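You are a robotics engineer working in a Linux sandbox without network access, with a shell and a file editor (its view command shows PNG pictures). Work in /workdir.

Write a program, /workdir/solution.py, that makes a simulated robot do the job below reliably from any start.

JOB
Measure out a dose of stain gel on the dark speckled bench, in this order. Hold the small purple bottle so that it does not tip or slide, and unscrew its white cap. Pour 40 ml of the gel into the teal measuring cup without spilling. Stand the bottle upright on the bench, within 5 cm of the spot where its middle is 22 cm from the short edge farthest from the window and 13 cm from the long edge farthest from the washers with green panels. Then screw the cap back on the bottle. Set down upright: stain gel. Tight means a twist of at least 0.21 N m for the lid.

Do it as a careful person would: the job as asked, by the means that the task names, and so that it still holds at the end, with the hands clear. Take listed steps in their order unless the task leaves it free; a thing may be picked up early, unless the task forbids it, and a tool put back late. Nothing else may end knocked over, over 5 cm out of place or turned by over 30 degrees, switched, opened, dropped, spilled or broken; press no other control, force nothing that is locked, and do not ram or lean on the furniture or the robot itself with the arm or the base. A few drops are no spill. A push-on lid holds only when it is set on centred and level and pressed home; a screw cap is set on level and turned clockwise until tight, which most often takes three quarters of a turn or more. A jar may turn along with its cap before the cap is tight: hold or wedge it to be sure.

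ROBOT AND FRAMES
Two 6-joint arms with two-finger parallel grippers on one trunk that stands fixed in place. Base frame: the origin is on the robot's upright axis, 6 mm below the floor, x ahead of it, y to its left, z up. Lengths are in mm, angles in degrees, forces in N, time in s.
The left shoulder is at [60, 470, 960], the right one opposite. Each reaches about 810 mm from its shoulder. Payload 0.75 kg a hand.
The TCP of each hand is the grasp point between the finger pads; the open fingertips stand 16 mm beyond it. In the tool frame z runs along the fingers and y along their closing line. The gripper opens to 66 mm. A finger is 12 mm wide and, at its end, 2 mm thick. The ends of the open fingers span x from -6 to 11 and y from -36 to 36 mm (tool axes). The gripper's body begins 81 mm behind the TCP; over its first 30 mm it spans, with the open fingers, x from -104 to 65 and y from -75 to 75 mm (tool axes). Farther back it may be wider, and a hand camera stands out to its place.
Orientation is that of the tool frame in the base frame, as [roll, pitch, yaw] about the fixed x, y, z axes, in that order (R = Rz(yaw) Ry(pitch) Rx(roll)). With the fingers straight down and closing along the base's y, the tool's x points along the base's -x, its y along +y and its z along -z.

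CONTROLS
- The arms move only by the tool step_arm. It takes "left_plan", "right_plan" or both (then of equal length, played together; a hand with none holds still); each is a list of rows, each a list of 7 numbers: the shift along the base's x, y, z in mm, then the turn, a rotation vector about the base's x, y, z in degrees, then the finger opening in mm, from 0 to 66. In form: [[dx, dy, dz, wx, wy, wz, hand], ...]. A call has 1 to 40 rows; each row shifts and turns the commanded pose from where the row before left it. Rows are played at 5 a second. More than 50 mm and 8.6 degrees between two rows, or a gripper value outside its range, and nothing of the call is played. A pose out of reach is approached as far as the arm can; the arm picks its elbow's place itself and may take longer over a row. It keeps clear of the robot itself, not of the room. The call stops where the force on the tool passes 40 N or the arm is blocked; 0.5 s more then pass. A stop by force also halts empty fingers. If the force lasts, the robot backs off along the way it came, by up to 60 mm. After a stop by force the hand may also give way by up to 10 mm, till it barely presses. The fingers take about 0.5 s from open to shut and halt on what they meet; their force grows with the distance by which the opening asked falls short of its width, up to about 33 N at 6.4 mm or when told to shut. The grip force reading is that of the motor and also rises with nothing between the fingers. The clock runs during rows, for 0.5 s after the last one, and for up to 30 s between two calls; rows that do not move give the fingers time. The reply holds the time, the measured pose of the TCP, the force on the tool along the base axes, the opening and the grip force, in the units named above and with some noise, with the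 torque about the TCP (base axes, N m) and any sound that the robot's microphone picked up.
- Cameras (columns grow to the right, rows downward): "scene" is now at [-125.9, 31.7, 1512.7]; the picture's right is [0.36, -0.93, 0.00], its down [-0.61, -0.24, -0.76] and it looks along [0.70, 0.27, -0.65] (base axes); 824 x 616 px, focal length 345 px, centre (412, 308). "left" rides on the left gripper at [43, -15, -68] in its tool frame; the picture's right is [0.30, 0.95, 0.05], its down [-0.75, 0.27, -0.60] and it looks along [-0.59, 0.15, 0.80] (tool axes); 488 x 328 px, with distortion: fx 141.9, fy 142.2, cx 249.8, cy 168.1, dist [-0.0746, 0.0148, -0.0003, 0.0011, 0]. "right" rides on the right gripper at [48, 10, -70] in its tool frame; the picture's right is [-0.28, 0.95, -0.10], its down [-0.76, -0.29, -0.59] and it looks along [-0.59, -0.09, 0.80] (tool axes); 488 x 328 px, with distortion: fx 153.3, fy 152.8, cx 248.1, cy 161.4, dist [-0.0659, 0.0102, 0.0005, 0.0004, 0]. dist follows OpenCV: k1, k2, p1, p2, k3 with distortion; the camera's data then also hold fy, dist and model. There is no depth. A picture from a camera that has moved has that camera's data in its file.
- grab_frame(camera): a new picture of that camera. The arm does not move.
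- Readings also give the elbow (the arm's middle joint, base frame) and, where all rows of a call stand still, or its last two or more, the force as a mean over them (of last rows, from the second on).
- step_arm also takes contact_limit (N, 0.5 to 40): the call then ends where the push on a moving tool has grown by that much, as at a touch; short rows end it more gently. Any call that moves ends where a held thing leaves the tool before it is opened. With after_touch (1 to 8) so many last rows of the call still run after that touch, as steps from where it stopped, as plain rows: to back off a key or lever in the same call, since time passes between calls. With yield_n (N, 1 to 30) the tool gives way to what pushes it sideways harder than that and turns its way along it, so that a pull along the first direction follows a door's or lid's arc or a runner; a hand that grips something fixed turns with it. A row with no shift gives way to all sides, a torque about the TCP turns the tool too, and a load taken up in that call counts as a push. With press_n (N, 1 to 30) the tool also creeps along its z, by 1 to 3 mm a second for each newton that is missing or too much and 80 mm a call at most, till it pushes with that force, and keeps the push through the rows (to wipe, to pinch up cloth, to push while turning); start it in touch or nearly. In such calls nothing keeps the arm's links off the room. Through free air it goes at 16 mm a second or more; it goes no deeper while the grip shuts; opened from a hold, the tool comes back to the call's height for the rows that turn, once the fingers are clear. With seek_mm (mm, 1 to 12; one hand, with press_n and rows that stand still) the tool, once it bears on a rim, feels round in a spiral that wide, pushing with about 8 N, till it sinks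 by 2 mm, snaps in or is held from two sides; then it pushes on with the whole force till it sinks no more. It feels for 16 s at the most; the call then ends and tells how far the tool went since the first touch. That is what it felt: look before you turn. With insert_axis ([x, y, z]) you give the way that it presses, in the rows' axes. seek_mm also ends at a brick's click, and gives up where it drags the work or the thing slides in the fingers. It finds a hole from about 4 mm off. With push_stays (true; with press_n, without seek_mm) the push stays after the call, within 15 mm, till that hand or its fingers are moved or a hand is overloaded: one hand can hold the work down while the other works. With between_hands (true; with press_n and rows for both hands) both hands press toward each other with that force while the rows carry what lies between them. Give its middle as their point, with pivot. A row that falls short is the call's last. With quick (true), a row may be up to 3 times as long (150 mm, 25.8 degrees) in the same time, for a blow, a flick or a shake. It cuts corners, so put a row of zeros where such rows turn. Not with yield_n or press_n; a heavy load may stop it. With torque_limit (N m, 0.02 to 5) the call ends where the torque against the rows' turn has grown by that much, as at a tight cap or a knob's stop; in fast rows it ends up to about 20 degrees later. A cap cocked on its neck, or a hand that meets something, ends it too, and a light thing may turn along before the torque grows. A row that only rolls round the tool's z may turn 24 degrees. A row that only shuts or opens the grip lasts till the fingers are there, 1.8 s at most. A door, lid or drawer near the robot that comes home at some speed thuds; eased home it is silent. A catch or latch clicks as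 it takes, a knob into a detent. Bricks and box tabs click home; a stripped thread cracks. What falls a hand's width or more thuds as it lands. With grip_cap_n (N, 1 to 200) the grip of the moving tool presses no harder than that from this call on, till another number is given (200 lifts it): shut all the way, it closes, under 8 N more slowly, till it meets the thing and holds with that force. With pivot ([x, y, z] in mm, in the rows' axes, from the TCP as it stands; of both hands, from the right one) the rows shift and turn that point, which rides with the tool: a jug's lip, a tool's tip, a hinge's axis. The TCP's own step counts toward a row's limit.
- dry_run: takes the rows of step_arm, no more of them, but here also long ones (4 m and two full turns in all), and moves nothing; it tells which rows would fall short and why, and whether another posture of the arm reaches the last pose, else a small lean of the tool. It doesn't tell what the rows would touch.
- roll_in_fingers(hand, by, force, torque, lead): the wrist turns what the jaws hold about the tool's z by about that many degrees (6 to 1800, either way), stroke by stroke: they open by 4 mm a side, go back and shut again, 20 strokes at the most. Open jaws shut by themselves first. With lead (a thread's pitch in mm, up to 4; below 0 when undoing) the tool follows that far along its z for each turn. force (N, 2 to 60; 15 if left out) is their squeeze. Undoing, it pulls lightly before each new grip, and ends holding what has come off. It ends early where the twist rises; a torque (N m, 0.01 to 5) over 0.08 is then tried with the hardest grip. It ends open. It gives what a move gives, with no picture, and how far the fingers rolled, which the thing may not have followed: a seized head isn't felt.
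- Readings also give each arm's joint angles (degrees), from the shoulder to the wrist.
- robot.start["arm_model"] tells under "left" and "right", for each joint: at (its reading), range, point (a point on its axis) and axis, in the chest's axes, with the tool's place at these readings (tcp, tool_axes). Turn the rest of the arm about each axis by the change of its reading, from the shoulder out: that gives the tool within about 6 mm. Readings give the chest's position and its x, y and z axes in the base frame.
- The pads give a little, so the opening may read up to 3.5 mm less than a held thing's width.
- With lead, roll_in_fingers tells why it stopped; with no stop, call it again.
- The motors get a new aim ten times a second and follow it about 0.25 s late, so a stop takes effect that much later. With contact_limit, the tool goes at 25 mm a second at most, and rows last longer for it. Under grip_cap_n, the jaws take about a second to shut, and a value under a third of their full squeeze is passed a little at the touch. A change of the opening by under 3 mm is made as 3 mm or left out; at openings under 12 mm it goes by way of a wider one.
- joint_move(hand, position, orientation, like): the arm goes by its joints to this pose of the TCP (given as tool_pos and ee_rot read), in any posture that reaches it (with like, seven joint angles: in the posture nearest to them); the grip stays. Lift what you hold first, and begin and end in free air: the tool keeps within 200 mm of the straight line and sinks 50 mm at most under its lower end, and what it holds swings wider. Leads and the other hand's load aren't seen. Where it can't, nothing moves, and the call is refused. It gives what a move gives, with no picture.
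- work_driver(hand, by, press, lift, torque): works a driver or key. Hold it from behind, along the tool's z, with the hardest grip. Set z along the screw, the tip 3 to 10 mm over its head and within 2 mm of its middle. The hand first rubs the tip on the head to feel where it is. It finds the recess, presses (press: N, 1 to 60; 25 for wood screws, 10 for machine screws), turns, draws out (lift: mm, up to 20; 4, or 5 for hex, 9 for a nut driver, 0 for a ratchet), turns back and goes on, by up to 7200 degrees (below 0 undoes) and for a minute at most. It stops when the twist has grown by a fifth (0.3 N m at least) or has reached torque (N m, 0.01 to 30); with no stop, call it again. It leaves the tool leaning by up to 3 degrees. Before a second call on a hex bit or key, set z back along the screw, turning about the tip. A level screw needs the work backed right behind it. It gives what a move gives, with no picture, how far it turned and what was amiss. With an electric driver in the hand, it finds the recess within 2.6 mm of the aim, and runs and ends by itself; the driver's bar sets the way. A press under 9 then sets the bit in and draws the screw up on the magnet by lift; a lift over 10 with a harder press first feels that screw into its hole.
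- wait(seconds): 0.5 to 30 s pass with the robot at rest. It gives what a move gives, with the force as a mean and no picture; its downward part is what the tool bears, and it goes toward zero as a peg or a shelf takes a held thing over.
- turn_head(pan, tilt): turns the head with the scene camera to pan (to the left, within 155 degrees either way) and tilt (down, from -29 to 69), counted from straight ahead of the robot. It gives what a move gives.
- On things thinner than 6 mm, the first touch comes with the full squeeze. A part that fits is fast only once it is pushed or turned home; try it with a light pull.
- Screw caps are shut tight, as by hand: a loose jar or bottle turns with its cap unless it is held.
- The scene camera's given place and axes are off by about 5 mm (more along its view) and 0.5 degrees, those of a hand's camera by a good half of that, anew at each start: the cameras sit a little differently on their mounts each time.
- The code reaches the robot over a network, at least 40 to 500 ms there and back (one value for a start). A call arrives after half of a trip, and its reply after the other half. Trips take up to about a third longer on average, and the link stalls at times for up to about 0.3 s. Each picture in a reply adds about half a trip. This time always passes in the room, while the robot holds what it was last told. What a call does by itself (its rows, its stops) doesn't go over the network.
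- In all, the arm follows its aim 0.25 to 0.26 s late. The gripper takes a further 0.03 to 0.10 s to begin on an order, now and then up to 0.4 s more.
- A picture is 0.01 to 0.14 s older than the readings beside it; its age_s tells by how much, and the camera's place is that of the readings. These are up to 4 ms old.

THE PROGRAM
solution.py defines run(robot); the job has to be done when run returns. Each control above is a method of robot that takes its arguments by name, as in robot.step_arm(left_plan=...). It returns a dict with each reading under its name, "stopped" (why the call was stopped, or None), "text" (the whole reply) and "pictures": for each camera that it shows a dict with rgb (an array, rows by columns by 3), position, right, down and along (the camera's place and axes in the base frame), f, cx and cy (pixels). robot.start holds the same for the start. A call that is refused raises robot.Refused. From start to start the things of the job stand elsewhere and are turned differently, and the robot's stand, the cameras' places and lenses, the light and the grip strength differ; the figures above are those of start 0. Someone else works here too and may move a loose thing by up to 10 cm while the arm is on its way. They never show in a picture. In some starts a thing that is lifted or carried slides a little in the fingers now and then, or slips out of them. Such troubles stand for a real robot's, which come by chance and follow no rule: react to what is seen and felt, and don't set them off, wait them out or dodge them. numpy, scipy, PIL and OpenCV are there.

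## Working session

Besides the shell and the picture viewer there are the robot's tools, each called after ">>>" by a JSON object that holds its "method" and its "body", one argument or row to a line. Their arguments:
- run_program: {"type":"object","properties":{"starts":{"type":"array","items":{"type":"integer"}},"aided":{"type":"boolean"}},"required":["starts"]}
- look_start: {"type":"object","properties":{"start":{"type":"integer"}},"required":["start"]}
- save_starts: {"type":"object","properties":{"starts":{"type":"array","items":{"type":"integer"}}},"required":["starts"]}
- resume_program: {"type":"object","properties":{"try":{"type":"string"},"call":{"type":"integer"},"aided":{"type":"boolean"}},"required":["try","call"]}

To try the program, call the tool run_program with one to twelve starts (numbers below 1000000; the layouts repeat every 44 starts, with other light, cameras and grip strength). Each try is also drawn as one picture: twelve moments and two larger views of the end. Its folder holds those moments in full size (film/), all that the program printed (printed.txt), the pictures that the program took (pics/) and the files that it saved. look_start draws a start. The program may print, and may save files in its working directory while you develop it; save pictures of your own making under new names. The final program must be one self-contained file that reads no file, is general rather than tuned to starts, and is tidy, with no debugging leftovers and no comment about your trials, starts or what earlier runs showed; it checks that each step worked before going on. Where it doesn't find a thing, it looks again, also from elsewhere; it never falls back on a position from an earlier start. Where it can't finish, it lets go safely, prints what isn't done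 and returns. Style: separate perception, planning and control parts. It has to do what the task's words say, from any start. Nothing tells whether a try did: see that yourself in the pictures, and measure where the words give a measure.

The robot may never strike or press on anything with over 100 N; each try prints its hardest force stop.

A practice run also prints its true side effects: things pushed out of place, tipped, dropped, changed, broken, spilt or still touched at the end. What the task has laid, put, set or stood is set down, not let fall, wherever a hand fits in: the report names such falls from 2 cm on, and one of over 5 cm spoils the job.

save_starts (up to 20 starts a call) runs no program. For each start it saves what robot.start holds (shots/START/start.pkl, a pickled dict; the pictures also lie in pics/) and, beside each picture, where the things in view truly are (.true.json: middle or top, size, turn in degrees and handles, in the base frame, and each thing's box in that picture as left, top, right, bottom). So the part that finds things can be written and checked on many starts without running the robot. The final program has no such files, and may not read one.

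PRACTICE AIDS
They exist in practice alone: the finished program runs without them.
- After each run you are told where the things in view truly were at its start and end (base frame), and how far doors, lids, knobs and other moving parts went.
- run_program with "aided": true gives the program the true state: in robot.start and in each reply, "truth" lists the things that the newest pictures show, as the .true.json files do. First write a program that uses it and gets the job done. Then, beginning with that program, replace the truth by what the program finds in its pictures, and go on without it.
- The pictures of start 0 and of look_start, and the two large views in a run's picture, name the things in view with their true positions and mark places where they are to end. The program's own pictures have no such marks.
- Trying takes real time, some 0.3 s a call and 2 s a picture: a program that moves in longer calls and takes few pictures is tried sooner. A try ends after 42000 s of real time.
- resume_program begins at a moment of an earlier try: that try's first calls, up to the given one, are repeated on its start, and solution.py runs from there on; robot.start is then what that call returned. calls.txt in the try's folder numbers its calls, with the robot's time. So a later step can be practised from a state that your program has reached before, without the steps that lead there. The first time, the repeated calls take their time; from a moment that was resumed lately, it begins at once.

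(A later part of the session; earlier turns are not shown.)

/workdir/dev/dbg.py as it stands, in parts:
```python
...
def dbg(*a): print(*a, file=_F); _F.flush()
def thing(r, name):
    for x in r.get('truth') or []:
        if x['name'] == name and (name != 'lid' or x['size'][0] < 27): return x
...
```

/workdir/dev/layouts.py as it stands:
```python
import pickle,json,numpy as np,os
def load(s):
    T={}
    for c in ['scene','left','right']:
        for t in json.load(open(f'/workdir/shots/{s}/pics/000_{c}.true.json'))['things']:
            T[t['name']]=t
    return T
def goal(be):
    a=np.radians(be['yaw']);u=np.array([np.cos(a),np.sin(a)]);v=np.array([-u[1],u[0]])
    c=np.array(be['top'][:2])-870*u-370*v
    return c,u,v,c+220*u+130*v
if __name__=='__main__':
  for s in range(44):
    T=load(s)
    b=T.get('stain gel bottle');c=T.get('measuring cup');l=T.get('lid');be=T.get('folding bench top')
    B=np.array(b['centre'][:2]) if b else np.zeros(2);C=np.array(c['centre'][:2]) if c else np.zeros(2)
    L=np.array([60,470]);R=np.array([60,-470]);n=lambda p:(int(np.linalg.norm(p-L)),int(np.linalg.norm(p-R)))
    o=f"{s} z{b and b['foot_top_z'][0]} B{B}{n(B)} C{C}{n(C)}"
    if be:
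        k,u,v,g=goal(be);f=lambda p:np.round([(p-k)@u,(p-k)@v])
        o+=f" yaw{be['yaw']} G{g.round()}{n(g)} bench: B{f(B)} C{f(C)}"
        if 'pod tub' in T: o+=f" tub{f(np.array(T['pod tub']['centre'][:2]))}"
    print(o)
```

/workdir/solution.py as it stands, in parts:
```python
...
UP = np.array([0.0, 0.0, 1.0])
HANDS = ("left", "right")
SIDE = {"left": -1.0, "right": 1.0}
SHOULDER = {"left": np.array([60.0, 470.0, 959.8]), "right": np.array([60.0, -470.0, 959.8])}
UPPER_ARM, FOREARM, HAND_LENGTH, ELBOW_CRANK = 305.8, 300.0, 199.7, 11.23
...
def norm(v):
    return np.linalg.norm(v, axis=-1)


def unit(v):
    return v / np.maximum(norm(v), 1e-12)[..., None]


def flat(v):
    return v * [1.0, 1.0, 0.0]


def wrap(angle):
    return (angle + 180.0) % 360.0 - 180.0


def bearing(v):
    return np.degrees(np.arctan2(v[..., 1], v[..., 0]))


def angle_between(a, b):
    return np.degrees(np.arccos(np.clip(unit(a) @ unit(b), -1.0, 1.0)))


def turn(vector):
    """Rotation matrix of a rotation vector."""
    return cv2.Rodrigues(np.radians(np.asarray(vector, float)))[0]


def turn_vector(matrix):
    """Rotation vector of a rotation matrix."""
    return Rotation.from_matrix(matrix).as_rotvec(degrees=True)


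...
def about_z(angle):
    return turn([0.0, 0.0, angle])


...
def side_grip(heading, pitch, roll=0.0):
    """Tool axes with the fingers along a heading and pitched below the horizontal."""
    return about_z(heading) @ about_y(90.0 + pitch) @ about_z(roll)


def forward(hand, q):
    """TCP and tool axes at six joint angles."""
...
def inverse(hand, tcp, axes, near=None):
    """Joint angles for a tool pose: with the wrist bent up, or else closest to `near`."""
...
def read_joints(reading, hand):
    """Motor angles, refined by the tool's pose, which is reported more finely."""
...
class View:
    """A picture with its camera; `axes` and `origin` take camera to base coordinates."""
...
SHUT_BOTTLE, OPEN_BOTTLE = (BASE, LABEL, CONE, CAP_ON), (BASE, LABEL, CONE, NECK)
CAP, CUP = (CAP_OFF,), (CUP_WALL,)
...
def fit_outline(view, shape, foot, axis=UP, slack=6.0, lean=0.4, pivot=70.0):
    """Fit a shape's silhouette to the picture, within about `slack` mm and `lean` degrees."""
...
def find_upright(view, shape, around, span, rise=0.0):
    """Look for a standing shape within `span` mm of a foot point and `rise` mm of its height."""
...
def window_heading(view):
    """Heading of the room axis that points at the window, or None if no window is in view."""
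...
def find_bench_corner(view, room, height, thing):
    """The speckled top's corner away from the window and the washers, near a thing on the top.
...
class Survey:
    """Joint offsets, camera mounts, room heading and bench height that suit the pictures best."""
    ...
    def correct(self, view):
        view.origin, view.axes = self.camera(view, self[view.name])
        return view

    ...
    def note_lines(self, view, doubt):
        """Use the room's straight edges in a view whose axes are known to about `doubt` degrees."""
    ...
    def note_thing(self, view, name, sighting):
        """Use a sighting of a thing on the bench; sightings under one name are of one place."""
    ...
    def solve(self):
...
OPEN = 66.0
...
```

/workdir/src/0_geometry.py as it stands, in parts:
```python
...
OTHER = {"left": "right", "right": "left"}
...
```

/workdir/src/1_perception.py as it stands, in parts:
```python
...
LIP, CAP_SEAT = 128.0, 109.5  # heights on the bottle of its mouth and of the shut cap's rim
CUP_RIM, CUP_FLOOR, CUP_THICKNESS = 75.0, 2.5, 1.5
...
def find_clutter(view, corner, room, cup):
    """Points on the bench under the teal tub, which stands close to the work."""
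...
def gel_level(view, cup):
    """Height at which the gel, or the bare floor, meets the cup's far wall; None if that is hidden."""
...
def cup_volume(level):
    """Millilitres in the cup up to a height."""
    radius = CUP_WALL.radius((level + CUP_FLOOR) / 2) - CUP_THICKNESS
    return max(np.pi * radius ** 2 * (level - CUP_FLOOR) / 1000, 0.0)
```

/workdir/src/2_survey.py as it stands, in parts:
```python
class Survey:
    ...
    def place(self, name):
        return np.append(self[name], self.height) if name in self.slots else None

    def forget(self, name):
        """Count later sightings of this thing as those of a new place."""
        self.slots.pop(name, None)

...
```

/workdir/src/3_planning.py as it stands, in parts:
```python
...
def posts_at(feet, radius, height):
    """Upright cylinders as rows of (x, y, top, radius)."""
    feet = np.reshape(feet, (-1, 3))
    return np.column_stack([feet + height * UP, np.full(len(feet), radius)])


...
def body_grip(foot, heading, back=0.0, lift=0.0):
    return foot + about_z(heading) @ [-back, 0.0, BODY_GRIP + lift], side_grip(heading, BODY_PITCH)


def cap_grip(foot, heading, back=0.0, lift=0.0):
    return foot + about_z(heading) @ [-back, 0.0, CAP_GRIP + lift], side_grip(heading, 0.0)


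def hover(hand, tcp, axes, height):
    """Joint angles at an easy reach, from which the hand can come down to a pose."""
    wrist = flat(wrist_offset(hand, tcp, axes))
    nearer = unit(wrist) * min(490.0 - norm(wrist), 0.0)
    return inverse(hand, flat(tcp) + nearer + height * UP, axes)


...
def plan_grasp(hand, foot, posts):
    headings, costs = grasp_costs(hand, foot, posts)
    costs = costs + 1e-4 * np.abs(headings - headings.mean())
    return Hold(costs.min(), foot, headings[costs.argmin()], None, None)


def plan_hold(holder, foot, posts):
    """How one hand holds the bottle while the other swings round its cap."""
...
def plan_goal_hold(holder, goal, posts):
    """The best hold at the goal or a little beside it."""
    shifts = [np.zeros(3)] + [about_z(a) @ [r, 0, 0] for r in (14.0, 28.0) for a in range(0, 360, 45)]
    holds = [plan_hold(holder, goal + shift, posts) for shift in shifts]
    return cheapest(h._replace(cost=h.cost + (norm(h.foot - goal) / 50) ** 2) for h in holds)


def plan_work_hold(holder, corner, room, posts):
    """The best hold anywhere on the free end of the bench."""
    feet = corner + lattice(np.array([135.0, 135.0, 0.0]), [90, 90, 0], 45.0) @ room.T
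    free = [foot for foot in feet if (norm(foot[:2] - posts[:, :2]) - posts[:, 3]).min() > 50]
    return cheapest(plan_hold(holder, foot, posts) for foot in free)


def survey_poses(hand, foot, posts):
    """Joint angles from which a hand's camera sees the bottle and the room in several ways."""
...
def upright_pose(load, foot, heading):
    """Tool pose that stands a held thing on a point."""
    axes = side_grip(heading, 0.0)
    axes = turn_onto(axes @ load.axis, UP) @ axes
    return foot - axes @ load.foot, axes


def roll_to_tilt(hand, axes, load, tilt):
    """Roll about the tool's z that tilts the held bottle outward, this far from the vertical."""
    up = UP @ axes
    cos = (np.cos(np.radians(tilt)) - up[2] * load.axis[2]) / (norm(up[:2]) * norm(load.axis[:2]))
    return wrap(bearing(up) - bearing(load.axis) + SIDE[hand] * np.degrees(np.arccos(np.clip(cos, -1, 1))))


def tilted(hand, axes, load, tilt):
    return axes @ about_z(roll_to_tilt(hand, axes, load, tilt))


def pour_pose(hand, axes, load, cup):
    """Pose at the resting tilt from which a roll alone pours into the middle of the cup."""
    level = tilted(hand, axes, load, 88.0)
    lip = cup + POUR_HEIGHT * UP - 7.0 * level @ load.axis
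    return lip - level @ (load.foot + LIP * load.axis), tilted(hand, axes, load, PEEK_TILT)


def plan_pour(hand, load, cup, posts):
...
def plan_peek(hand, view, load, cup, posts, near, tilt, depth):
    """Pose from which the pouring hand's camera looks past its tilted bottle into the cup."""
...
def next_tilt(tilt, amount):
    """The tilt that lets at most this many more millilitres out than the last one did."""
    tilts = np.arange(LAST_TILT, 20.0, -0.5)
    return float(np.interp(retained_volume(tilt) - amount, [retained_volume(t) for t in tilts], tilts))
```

```bash
cd /workdir && cat > src/4_control.py <<'E'


# =============================================================================
# Control
# =============================================================================

PLAY = np.array([0.12, 1.0, 0.35, 0.3, 0.3, 0.2])  # how far friction keeps each joint behind its aim
MOST_TRIM = np.array([1.0, 1.8, 1.8, 3.0, 3.0, 3.0])  # bounds the push on whatever is in the way
PARKED = np.array([0.0, -25.0, 130.0, 0.0, -20.0, 0.0])


def droop(motors):
    """How far the arm's weight bends its joints."""
    return np.array([0.0, 1.4 / 600, 0.0, 0.0, 0.0, 0.0]) * norm(flat(forward("left", motors)[0] - SHOULDER["left"]))


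class Trouble(Exception):
    """A step of the job can't be finished."""


class Rig:
    """The robot with its latest reading, its two arms and its calibration."""

    def __init__(self, robot):
        self.robot, self.survey = robot, Survey()
        self.reading = robot.wait(seconds=0.5)
        self.arms = {hand: Arm(self, hand) for hand in HANDS}

    def call(self, control, **arguments):
        self.reading = getattr(self.robot, control)(**arguments)

    def look(self, camera):
        picture = self.robot.grab_frame(camera=camera)["pictures"][camera]
        return self.survey.correct(View(camera, picture, self.reading))

    def gaze(self, pan, tilt=38.0):
        self.call("turn_head", pan=float(np.clip(pan, -150, 150)), tilt=tilt)
        return self.look("scene")


class Arm:
    """One arm, moved in calibrated poses and aimed ahead by the play of its joints."""

    def __init__(self, rig, hand):
        self.rig, self.hand = rig, hand
        self.opening, self.load, self.view = OPEN, None, None
        self.count_from(self.motors)

    @property
    def motors(self):
        return read_joints(self.rig.reading, self.hand)

    @property
    def offsets(self):
        return self.rig.survey.offsets(self.hand)

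    @property
    def pose(self):
        return forward(self.hand, self.motors + self.offsets)

    @property
    def aimed_pose(self):
        return forward(self.hand, self.aim + self.offsets)

    @property
    def width(self):
        return self.rig.reading[self.hand + "_grip_width"]

    @property
    def twist(self):
        return self.rig.reading[self.hand + "_moment"][2]

    @property
    def carried(self):
        """Foot and axis of the held thing."""
        tcp, axes = self.pose
        return tcp + axes @ self.load.foot, axes @ self.load.axis

    def as_load(self, sighting):
        tcp, axes = self.pose
        return Load((sighting.foot - tcp) @ axes, sighting.axis @ axes)

    def look(self):
        self.view = self.rig.look(self.hand)
        return self.view

    def count_from(self, command):
        self.command, self.aim = command, command + droop(command)
        self.lead, self.trim = np.zeros((2, 6))

    def take_stock(self):
        """Count further moves from where the arm has got to."""
        self.aim = self.motors
        lag = self.command + droop(self.aim) - self.trim - self.aim
        self.lead = np.clip(lag, -PLAY, PLAY)
        self.trim = np.clip(self.trim + lag - self.lead, -MOST_TRIM, MOST_TRIM)

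    def rows_to(self, motors):
        self.aim, self.lead = motors, np.clip(self.lead + 8 * (motors - self.aim), -PLAY, PLAY)
        command = motors + self.lead + self.trim - droop(motors)
        command[2] = max(command[2], ELBOW_CRANK + 12.0)
        (tcp, axes), (next_tcp, next_axes) = forward(self.hand, self.command), forward(self.hand, command)
        shift, spin = next_tcp - tcp, turn_vector(next_axes @ axes.T)
        count = int(max(norm(shift) / 48.0, norm(spin) / 8.4)) + 1
        self.command = command
        return [np.hstack([shift / count, spin / count, self.opening]).tolist()] * count

    def play(self, path, **options):
        """Pass through these motor angles; tells whether the arm got through without a stop."""
        rows = [row for motors in path for row in self.rows_to(motors)]
        for first in range(0, len(rows), 40):
            self.rig.call("step_arm", **{self.hand + "_plan": rows[first:first + 40]}, **options)
            if self.rig.reading["stopped"] or "out of reach" in self.rig.reading["text"]:
                self.count_from(self.motors - droop(self.motors))
                return False
        return True

    def follow(self, poses, **options):
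        path = [self.aim]
        for tcp, axes in poses:
            path.append(inverse(self.hand, tcp, axes, path[-1] + self.offsets) - self.offsets)
        return self.play(path[1:], **options)

    def line(self, tcp, axes, stride=18.0, swing=5.0):
        """Move straight on from the last aim."""
        start, start_axes = self.aimed_pose
        spin = turn_vector(axes @ start_axes.T)
        count = int(max(norm(tcp - start) / stride, norm(spin) / swing)) + 1
        shares = np.arange(1, count + 1) / count
        return self.follow([(start + s * (tcp - start), turn(s * spin) @ start_axes) for s in shares])

    def shift(self, step, stride=5.0):
        tcp, axes = self.aimed_pose
        return self.line(tcp + step, axes, stride)

    def go(self, tcp, axes, within=2.0, stride=18.0):
        """Move through free air until the readings agree with the pose."""
        for _ in range(5):
            self.take_stock()
            if not self.line(tcp, axes, stride) or norm(self.pose[0] - tcp) < within:
                break

    def swing(self, joints, step=6.0):
        """Move all joints evenly to these angles."""
        self.take_stock()
        for count in itertools.count(2):
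            path = np.linspace(self.aim, joints - self.offsets, count)
            poses = [forward(self.hand, q) for q in path]
            if np.abs(path[1] - path[0]).max() < 2 * step and all(
                    norm(b[0] - a[0]) < 6 * step and norm(turn_vector(b[1] @ a[1].T)) < step
                    for a, b in zip(poses, poses[1:])):
                return self.play(path[1:])

    def jump(self, motors):
        """Change the wrist's posture, which rows can't do."""
        tcp, axes = forward(self.hand, motors)
        side = SIDE[self.hand]
        self.rig.call("joint_move", hand=self.hand, position=tcp.tolist(),
                      orientation=Rotation.from_matrix(axes).as_euler("xyz", degrees=True).tolist(),
                      like=np.insert(motors * [side, 1, 1, side, 1, side], 2, 0.0).tolist())
        self.count_from(motors)

    def unfold(self):
        """Go from the fingers pointing down to the parked pose, in which the wrist is bent up."""
        self.swing(PARKED + [0, 0, -5, 0, 32, 0])
        self.jump(PARKED)

    def park(self):
        self.swing(PARKED)

    def relax(self):
        """Stop pushing on whatever the hand or its load touches."""
        self.aim, self.lead = self.motors, np.zeros(6)
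        self.play([self.aim])

    def grip(self, opening, **options):
        self.opening = opening
        self.play([self.aim] * 2, **options)
E
cat > src/5_job.py <<'E'


# =============================================================================
# The job
# =============================================================================

DOSE = 40.0
SHAPES = {"bottle": (SHUT_BOTTLE, 0.33), "cup": (CUP, 0.5)}  # with the least score to believe
BODY_WIDTH, CAP_WIDTH = (35.0, 48.0), (18.0, 30.0)
TIGHTENING_GRIP, TIGHT_TWIST = 22.0, 0.3


def between(value, limits):
    return limits[0] < value < limits[1]


class Scene:
    """Where the bench and the things on it are."""

    def __init__(self, rig):
        self.rig, self.survey = rig, rig.survey
        self.pan = rig.reading["head pan, tilt"][0]
        self.overviews, self.calibrated = [], set()
        self.corner = self.clutter = None

    @property
    def bottle(self):
        return self.survey.place("bottle")

    @property
    def cup(self):
        return self.survey.place("cup")

    @property
    def goal(self):
        return self.corner + self.survey.room @ GOAL

    @property
    def posts(self):
        return np.vstack([posts_at(self.cup, 33.0, CUP_RIM), posts_at(self.clutter, 11.0, 48.0)])

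    def scan(self):
        """Pictures from the head, ever farther to either side of the work."""
        for aside in (0, -20, 20, -55, 55, -100, 100):
            yield self.rig.gaze(self.pan + aside)

    def find_window(self):
        for view in self.scan():
            heading = window_heading(view)
            if heading is not None:
                self.survey["heading"] = heading
                self.survey.note_lines(view, 0.5)
                return self.survey.solve()
        raise Trouble("the window isn't to be seen")

    def note(self, view, name):
        """Look for a thing in a picture from the head; one that was moved gets a new place."""
        shape, least = SHAPES[name]
        seen = find_upright(view, shape, np.array([500.0, 0.0, self.survey.height]), 900)
        if seen is None or seen.score < least:
            return False
        known = self.survey.place(name)
        if known is not None and norm(np.cross(unit(seen.foot - view.origin), seen.foot - known)) > 12:
            self.survey.forget(name)
        self.survey.note_thing(view, name, seen)
        return True

    def find(self, *names):
        for view in self.scan():
            names = [name for name in names if not self.note(view, name)]
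            if not names:
                return self.survey.solve()
        raise Trouble(f"the {names[0]} isn't to be seen")

    def map_bench(self):
        views = [self.survey.correct(view) for view in self.overviews]
        corners = [find_bench_corner(view, self.survey.room, self.survey.height, self.cup) for view in views]
        corners = [corner for corner in corners if corner is not None]
        if not corners:
            raise Trouble("the bench's corner isn't to be seen")
        self.corner = np.median(corners, 0)
        if self.clutter is None:
            self.clutter = find_clutter(views[0], self.corner, self.survey.room, self.cup)
        self.clutter[:, 2] = self.survey.height

    def explore(self):
        self.find_window()
        self.find("bottle", "cup")
        self.pan = bearing(self.bottle + self.cup)
        self.overviews = [self.rig.gaze(self.pan + aside, tilt) for aside, tilt in ((0, 45), (-25, 52), (12, 56))]
        self.map_bench()

    def calibrate(self, arm):
        """Learn how an arm's readings are off, from what its camera shows in several poses."""
        views = [arm.look()]
        for joints in survey_poses(arm.hand, self.bottle, self.posts):
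            arm.swing(joints)
            views.append(arm.look())
        arm.park()
        for doubt in (5.0, 1.0):
            for view in views:
                self.survey.note_lines(view, doubt)
            self.survey.solve()
        self.find("bottle", "cup")
        count = 0
        for view, (name, (shape, least)) in itertools.product(views[1:], SHAPES.items()):
            seen = find_upright(self.survey.correct(view), shape, self.survey.place(name), 42, 20)
            if seen is not None and seen.score > least + 0.1:
                self.survey.note_thing(view, name, seen)
                count += name == "bottle"
        self.survey.solve()
        self.map_bench()
        if count >= 4:
            self.calibrated.add(arm.hand)


class Job:
    """One hand, the holder, has the bottle and pours; the other, the turner, works the cap."""

    def __init__(self, robot):
        self.rig = Rig(robot)
        self.scene = Scene(self.rig)
        self.holder = self.turner = self.hold = None
        self.shape, self.thread = SHUT_BOTTLE, 0.0

    # ---- the bottle ----

    def choose_hands(self):
        def cost(hand):
            pour = plan_pour(hand, USUAL_LOAD, self.scene.cup, self.scene.posts)
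            return 2 * pour.cost + min(plan_goal_hold(hand, self.scene.goal, self.scene.posts).cost, 3.0)

        hand = min(HANDS, key=cost)
        self.holder, self.turner = self.rig.arms[hand], self.rig.arms[OTHER[hand]]

    def come_near(self, arm, pose):
        arm.swing(hover(arm.hand, *pose, self.scene.survey.height + 175))
        arm.go(pose[0] + 35 * UP, pose[1], within=15)
        arm.go(*pose, within=6)

    def withdraw(self, arm):
        tcp, axes = arm.pose
        tcp = tcp - 55 * unit(flat(axes[:, 2])) + 10 * UP
        arm.go(tcp, axes, within=15, stride=10)
        arm.go(tcp + 45 * UP, axes, within=25)
        arm.swing(hover(arm.hand, tcp, axes, self.scene.survey.height + 215))
        arm.park()

    def close_on_bottle(self, arm, foot, heading):
        """Close in on the bottle by sight and shut the fingers; tells whether they hold it."""
        for _ in range(5):
            seen = find_upright(arm.look(), self.shape, foot, 24, 6)
            if seen is None or seen.score < 0.4:
                return False
            foot = seen.foot
            tcp, axes = body_grip(foot, heading)
            miss = (tcp - arm.pose[0]) @ about_z(heading)
            if norm(miss / [3.0, 2.5, 4.0]) < 1:
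                break
            if abs(miss[1]) > 5 and miss[0] > 30:
                arm.go(*body_grip(foot, heading, miss[0]), within=4)
            arm.go(tcp, axes, stride=10)
        arm.grip(0.0)
        if not between(arm.width, BODY_WIDTH):
            arm.grip(OPEN)
            return False
        arm.load = arm.as_load(fit_outline(arm.look(), self.shape, foot, slack=3, lean=1))
        return True

    def grasp_bottle(self, arm, plan):
        self.come_near(arm, body_grip(plan.foot, plan.heading, 60, 8))
        return self.close_on_bottle(arm, plan.foot, plan.heading)

    def check_load(self, arm):
        """Make sure that the bottle is still held, and note if it has slid; gives the picture."""
        if not between(arm.width, (CAP_WIDTH[0], BODY_WIDTH[1])):
            arm.load = None
            raise Trouble("the bottle slipped out of the fingers")
        foot, axis = arm.carried
        seen = fit_outline(arm.look(), self.shape, foot, axis, slack=5, lean=4, pivot=BODY_GRIP)
        if seen.score > 0.4 and (norm(seen.foot - foot) > 3 or angle_between(seen.axis, axis) > 3):
            arm.load = arm.as_load(seen)
        return arm.view

    def lift_bottle(self, arm):
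        tcp, axes = arm.pose
        arm.go(tcp + 40 * UP, axes, within=15, stride=8)
        arm.go(tcp + CARRY_LIFT * UP, axes, within=12, stride=14)

    def stand_bottle(self, arm, plan):
        """Lower the bottle until the bench bears it, and open the fingers; gives its place."""
        arm.swing(inverse(arm.hand, *upright_pose(arm.load, plan.foot + CARRY_LIFT * UP, plan.heading)), step=4)
        arm.go(*upright_pose(arm.load, plan.foot + 35 * UP, plan.heading), within=8, stride=14)
        self.check_load(arm)
        arm.go(*upright_pose(arm.load, plan.foot + 12 * UP, plan.heading), within=5, stride=8)
        heights = [arm.carried[0][2] - plan.foot[2]]
        for _ in range(10):
            arm.shift(-4 * UP, stride=2.1)
            heights.append(arm.carried[0][2] - plan.foot[2])
            if len(heights) > 2 and heights[-1] < 6 and heights[-3] - heights[-1] < 3:
                break
        arm.relax()
        arm.grip(OPEN)
        foot, arm.load = arm.carried[0], None
        seen = find_upright(arm.look(), self.shape, foot, 15, 6)
        if seen is None or seen.score < 0.4:
            raise Trouble("the bottle doesn't stand where it was set down")
        return seen.foot

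    def take_bottle(self):
        """Get hold of the bottle, after moving it if both hands can't work on it where it stands."""
        for arm in self.rig.arms.values():
            arm.unfold()
        scene = self.scene
        scene.explore()
        for _ in range(10):
            self.choose_hands()
            self.hold = plan_hold(self.holder.hand, scene.bottle, scene.posts)
            better = plan_work_hold(self.holder.hand, scene.corner, scene.survey.room, scene.posts)
            grasps = {arm: plan_grasp(arm.hand, scene.bottle, scene.posts) for arm in (self.holder, self.turner)}
            carrier = min(grasps, key=lambda arm: grasps[arm].cost)
            stays = self.hold.cost < better.cost + 0.5
            unready = [arm for arm in (grasps if stays else [carrier]) if arm.hand not in scene.calibrated]
            if unready:
                scene.calibrate(unready[-1])
                continue
            if stays and self.grasp_bottle(self.holder, self.hold):
                return
            if not stays and self.grasp_bottle(carrier, grasps[carrier]):
                self.lift_bottle(carrier)
                self.stand_bottle(carrier, plan_grasp(carrier.hand, better.foot, scene.posts))
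            self.withdraw(self.holder if stays else carrier)
            scene.find("bottle", "cup")
        raise Trouble("the bottle couldn't be taken")

    def right_bottle(self):
        """Let the bottle settle upright on the bench, and hold it anew."""
        foot = self.holder.carried[0]
        self.holder.relax()
        self.holder.grip(OPEN)
        self.holder.load = None
        if not self.close_on_bottle(self.holder, foot, self.hold.heading):
            raise Trouble("the bottle couldn't be held again")

    # ---- the cap ----

    def see_cap(self, foot):
        """The capped bottle as the turner's camera shows it."""
        view = self.turner.look()
        seen = fit_outline(view, SHUT_BOTTLE, foot, slack=5, lean=2, pivot=CAP_GRIP)
        if seen.score < 0.45:
            seen = find_upright(view, SHUT_BOTTLE, foot, 24, 9)
        if seen is None or seen.score < 0.3:
            raise Trouble("the cap isn't to be seen on the bottle")
        return seen

    def pinch_cap(self, foot, heading, force):
        """Shut the turner's fingers on the cap; gives the foot of the bottle if it stood upright."""
        for _ in range(3):
            self.turner.go(*cap_grip(foot, heading), stride=10)
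            seen = self.see_cap(foot)
            foot = seen.foot + CAP_GRIP * (seen.axis - UP)
            if norm(foot + CAP_GRIP * UP - self.turner.pose[0]) < 3:
                break
        self.turner.grip(0.0, grip_cap_n=force)
        if not between(self.turner.width, CAP_WIDTH) or not between(self.holder.width, BODY_WIDTH):
            raise Trouble("the fingers missed the cap or lost the bottle")
        return seen.foot + BODY_GRIP * (seen.axis - UP)

    def sweep(self, centre, heading, **options):
        """Swing the turner round the cap to a heading, while its grasp point drifts to `centre`."""
        self.turner.take_stock()
        tcp, axes = self.turner.pose
        start = heading + wrap(bearing(axes[:, 2]) - heading)
        shares = np.linspace(0, 1, int(abs(heading - start) / 5) + 2)[1:]
        free = self.turner.follow([(tcp + s * (centre - tcp), side_grip(start + s * (heading - start), 0.0))
                                   for s in shares], **options)
        return abs(wrap(bearing(self.turner.pose[1][:, 2]) - start)), free

    def release_cap(self, heading):
        """Let go of the cap and swing back for the next stroke; gives the point below the cap."""
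        self.turner.relax()
        centre = self.turner.pose[0]
        self.turner.grip(AJAR)
        self.turner.load = None
        self.sweep(centre, heading)
        return centre - CAP_GRIP * UP

    def cap_lifts(self):
        """Pull lightly on the cap, and tell whether it leaves the bottle behind."""
        def gap():
            return self.turner.pose[0][2] - self.holder.pose[0][2]

        before = gap()
        self.turner.take_stock()
        for _ in range(3):
            self.turner.shift(6 * UP, stride=3.1)
            if gap() - before > 7:
                return True
        self.turner.shift(-18 * UP)
        return False

    def unscrew(self):
        turner, hold = self.turner, self.hold
        foot = self.holder.carried[0]
        turner.opening = AJAR
        self.come_near(turner, cap_grip(foot, hold.low, 55))
        foot = self.see_cap(foot).foot
        while True:
            foot = self.pinch_cap(foot, hold.low, 200)
            self.thread += self.sweep(flat(foot) + (turner.pose[0][2] + 0.5) * UP, hold.high)[0]
            if self.thread > 380 and self.cap_lifts():
                break
            if self.thread > 1200:
                raise Trouble("the cap doesn't come off")
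            foot = self.release_cap(hold.low)
        tcp, axes = turner.pose
        turner.shift(35 * UP)
        turner.go(tcp + 45 * UP - 60 * axes[:, 2], axes, within=15)
        self.shape = OPEN_BOTTLE
        self.check_cap(Load(np.array([CAP_GRIP - CAP_SEAT, 0.0, 0.0]), UP @ axes))
        turner.park()
        self.right_bottle()

    def check_cap(self, load):
        """Make sure that the turner has the cap, and see how it sits in the fingers."""
        if not between(self.turner.width, CAP_WIDTH):
            self.turner.load = None
            raise Trouble("the cap slipped out of the fingers")
        self.turner.load = load
        seen = fit_outline(self.turner.look(), CAP, *self.turner.carried, slack=3, lean=3, pivot=11)
        if seen.score > 0.3:
            self.turner.load = self.turner.as_load(seen)

    def cap_offset(self):
        """The way from the bottle's mouth to the rim of the held cap, as both hands see it."""
        information, total = np.zeros((3, 3)), np.zeros(3)
        for arm in (self.holder, self.turner):
            view = arm.look()
            neck = fit_outline(view, OPEN_BOTTLE, *self.holder.carried, slack=4, lean=1, pivot=LIP)
            cap = fit_outline(view, CAP, *self.turner.carried, slack=4, lean=2, pivot=0)
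            sight = unit(cap.foot - view.origin)
            weight = np.linalg.inv(4 * (neck.spread + cap.spread) + 4 * np.outer(sight, sight))
            information, total = information + weight, total + weight @ (cap.foot - neck.foot - LIP * neck.axis)
        return np.linalg.solve(information, total)

    def seat_cap(self):
        """Centre the cap over the neck by sight, and lower it onto the thread."""
        turner, heading = self.turner, self.hold.high
        foot, axis = self.holder.carried
        tcp, axes = upright_pose(turner.load, foot + (LIP + 22) * axis, heading)
        self.come_near(turner, (tcp + 8 * UP - 50 * axes[:, 2], axes))
        self.check_cap(turner.load)
        tcp, axes = upright_pose(turner.load, foot + (LIP + 22) * axis, heading)
        for _ in range(4):
            turner.go(tcp, axes, within=4, stride=8)
            for gap in (12, 8, 5, 4, 3, 3, 3, 3):
                offset = self.cap_offset()
                if norm(flat(offset)) < 0.8 and offset[2] < 7:
                    break
                turner.take_stock()
                turner.line(turner.pose[0] - offset + min(gap, max(offset[2], 2.0)) * UP, axes, stride=4)
            seat = turner.pose[0][2] - offset[2] - (LIP - CAP_SEAT)
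            for _ in range(6):
                turner.shift(-5 * UP, stride=2)
            if turner.pose[0][2] < seat + 9:
                self.shape = SHUT_BOTTLE
                return
        raise Trouble("the cap doesn't go onto the neck")

    def screw_on(self):
        if not self.close_on_bottle(self.holder, self.hold.foot, self.hold.heading):
            raise Trouble("the bottle couldn't be held again")
        self.seat_cap()
        turner, foot, turned = self.turner, self.turner.pose[0], 0.0
        turner.relax()
        while turned < self.thread + 540:
            centre = flat(foot) + (turner.pose[0][2] - 3.0) * UP
            angle, free = self.sweep(centre, self.hold.low, torque_limit=TIGHT_TWIST)
            turned += angle
            if not free and turned > 200:
                turner.grip(AJAR)
                return
            foot = self.pinch_cap(self.release_cap(self.hold.high), self.hold.high, TIGHTENING_GRIP)
        raise Trouble("the cap doesn't get tight")

    # ---- the dose ----

    def see_cup(self, around, span):
        seen = find_upright(self.check_load(self.holder), CUP, around, span, 9)
        return seen if seen is not None and seen.score > 0.22 else None

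    def reach_cup(self):
        """Carry the bottle beside the cup, and give the cup's place as the holder sees it."""
        arm, scene = self.holder, self.scene
        for _ in range(3):
            pour = plan_pour(arm.hand, arm.load, scene.cup, scene.posts)
            if pour.cost > 3:
                raise Trouble("the cup is out of reach")
            near = inverse(arm.hand, pour.tcp, pour.axes)
            look = plan_peek(arm.hand, arm.view, arm.load, scene.cup, scene.posts, near, LOOK_TILT, CUP_RIM)
            arm.swing(inverse(arm.hand, look.tcp, look.axes), step=4)
            seen = self.see_cup(scene.cup, 24)
            if seen is not None:
                return seen.foot
            arm.swing(hover(arm.hand, *body_grip(scene.cup, bearing(scene.cup - SHOULDER[arm.hand]), 180),
                            scene.survey.height + 200), step=4)
            scene.find("cup")
        raise Trouble("the cup isn't to be seen from the hand")

    def tip_to(self, tilt, flowing):
        """Roll the bottle to a tilt, slowly from where the gel may flow, and back; gives the tilt reached."""
        arm = self.holder

        def roll_through(tilts):
            start, axes = arm.aim, arm.pose[1]
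            arm.play([start + roll_to_tilt(arm.hand, axes, arm.load, t) * np.eye(6)[5] for t in tilts])

        def tilt_now():
            return angle_between(arm.carried[1], UP)

        roll_through([*np.arange(tilt_now(), flowing - 2, 3.5)[1:], *np.arange(flowing - 2, tilt, 1.0), *[tilt] * 9])
        reached = tilt_now()
        roll_through([*np.arange(reached - 2, PEEK_TILT, -4.0), PEEK_TILT])
        return reached

    def pour(self):
        """Pour in portions that can't overshoot, and read the level in the cup after each."""
        arm, posts = self.holder, self.scene.posts
        self.lift_bottle(arm)
        cup = self.reach_cup()
        posts = self.scene.posts
        pour = plan_pour(arm.hand, arm.load, cup, posts)
        peek = plan_peek(arm.hand, arm.view, arm.load, cup, posts, inverse(arm.hand, pour.tcp, pour.axes), PEEK_TILT, 0)
        poured, tilt = 0.0, 58.0
        while poured < DOSE - 2.0:
            if tilt > LAST_TILT - 2:
                raise Trouble(f"the bottle held only {poured:.0f} ml")
            tcp, axes = pour_pose(arm.hand, pour.axes, arm.load, cup)
            axes = tilted(arm.hand, axes, arm.load, min(tilt, PEEK_TILT))
            arm.swing(inverse(arm.hand, tcp + 45 * UP, axes), step=3)
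            arm.go(tcp, axes, within=7, stride=14)
            missing = DOSE - poured
            tilt = self.tip_to(next_tilt(tilt, missing - max(0.2 * (missing - 6), 0.3)), max(tilt, PEEK_TILT + 4))
            arm.take_stock()
            arm.shift(50 * UP, stride=14)
            arm.swing(inverse(arm.hand, peek.tcp, peek.axes), step=3)
            seen = self.see_cup(cup, 15)
            level = seen and gel_level(arm.view, seen)
            if level is None:
                raise Trouble("the level in the cup isn't to be seen")
            cup, poured = seen.foot, cup_volume(level)
        print(f"The cup holds {poured:.0f} ml.")

    def stand_at_goal(self):
        self.hold = plan_goal_hold(self.holder.hand, self.scene.goal, self.scene.posts)
        self.hold = self.hold._replace(foot=self.stand_bottle(self.holder, self.hold))

    def let_go(self):
        for arm in (self.turner, self.holder):
            arm.relax()
            arm.grip(OPEN)
            self.withdraw(arm)


def run(robot):
    job = Job(robot)
    job.take_bottle()
    job.unscrew()
    job.pour()
    job.stand_at_goal()
    job.screw_on()
    job.let_go()
E
cat > dev/mk.sh <<'E'
#!/bin/sh
# usage: mk.sh experiment.py...   -> solution.py with debugging
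cd /workdir && cat src/[0-5]*.py "$@" dev/dbg.py > solution.py && python -c "import ast;ast.parse(open('solution.py').read())"
E
python - <<'E'
import pickle
s=pickle.load(open('/workdir/shots/0/start.pkl','rb'));print(list(s));print({k:v for k,v in s['pictures']['left'].items() if k!='rgb'});print({k:v for k,v in s['pictures']['scene'].items() if k!='rgb'})
L=pickle.load(open('/workdir/runs/009_start0/log.pkl','rb'))
for l in L:
    if l['cam']=='scene': print(l['rd']['head pan, tilt'],l['r']['pictures']['scene']['position'],l['r']['pictures']['scene']['along'])
for k in (11,39,41,23,1):
    s=pickle.load(open(f'/workdir/shots/{k}/start.pkl','rb'));print(k,s['head pan, tilt'],s['left_joint angles'],s['right_joint angles'],s['pictures']['scene']['position'])
E
cat dev/t_scene.py
```

```text
['stopped', 'text', 't', 'left_tool_pos', 'left_ee_rot', 'left_ft_force', 'left_moment', 'left_grip_width', 'left_grasp_force', 'left_joint angles', 'left_elbow', 'right_tool_pos', 'right_ee_rot', 'right_ft_force', 'right_moment', 'right_grip_width', 'right_grasp_force', 'right_joint angles', 'right_elbow', 'chest position', 'chest axes', 'head pan, tilt', 'pictures', 'arm_model']
{'position': array([ 232.9,   75.8, 1233.6]), 'right': array([-0.3024,  0.9527, -0.031 ]), 'down': array([0.7563, 0.2596, 0.6005]), 'along': array([ 0.5802,  0.1582, -0.799 ]), 'f': 141.9, 'cx': 249.8, 'cy': 168.1, 'fy': 142.2, 'dist': array([-0.0746,  0.0148, -0.0003,  0.0011,  0.    ]), 'model': 'radial', 'age_s': 0.053}
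{'position': array([-125.9,   31.7, 1512.7]), 'right': array([ 0.3628, -0.9319,  0.    ]), 'down': array([-0.6094, -0.2373, -0.7565]), 'along': array([ 0.705 ,  0.2745, -0.654 ]), 'f': 344.7, 'cx': 412.0, 'cy': 308.0, 'age_s': 0.045}
[21.3, 40.8] [-125.9   31.7 1512.7] [ 0.7049  0.2747 -0.654 ]
[-6.4, 38.0] [-118.5   -9.9 1517. ] [ 0.7826 -0.0882 -0.6162]
[-6.4, 38.0] [-118.5   -9.9 1517. ] [ 0.7826 -0.0882 -0.6162]
11 [-44.3, 40.8] [0.0, -19.3, 0.0, 90.8, -0.1, 108.9, 0.0] [36.1, -11.5, 0.0, 83.0, 0.0, 109.1, 36.0] [-144.6  -60.8 1512.8]
39 [-52.7, 44.8] [0.1, -17.2, 0.0, 83.2, -0.1, 114.5, 0.1] [36.1, -9.1, 0.0, 74.7, 0.0, 114.9, 36.0] [-156.   -66.8 1506.8]
41 [-41.4, 34.7] [0.1, -17.3, 0.0, 83.2, 0.0, 114.4, 0.1] [35.4, -15.5, 0.0, 81.1, 0.1, 115.0, 35.3] [-138.6  -60.2 1522.3]
23 [-24.6, 48.3] [-0.1, -19.2, 0.0, 90.5, 0.0, 109.1, -0.3] [19.8, -15.8, 0.0, 86.6, 0.1, 109.7, 19.8] [-133.4  -33.6 1501.8]
1 [-6.4, 36.7] [59.8, 17.7, 0.0, 47.2, 0.0, 115.9, 59.8] [59.5, 12.0, 0.0, 55.5, 0.1, 113.2, 59.5] [-117.6  -10.  1519.1]
from lib import *
import layouts
for s in range(44):
    d=pickle.load(open(f'../shots/{s}/start.pkl','rb'));T=layouts.load(s);be=T.get('folding bench top');v=View('scene',d['pictures']['scene'],d)
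    B=np.array(T['stain gel bottle']['centre'])-64*UP;C=np.array(T['measuring cup']['centre'])-37.5*UP;t=time.time()
    w=window_heading(v);b=find_upright(v,SHUT_BOTTLE,np.array([500,0,B[2]]),900);c=find_upright(v,CUP,np.array([500,0,B[2]]),900)
    f=lambda x,X:f'{x.foot-X} {x.score:.2f}' if x else None
    k=find_bench_corner(v,about_z(w if w is not None else be['yaw']),B[2],B)
    print(s,be and be['yaw'],w and round(w,1),'B',f(b,B),'C',f(c,C),'K',k if k is None or not be else ((k-be['top'])@about_z(w or be['yaw'])+[900,400,0])[:2],f'{time.time()-t:.1f}s')
```

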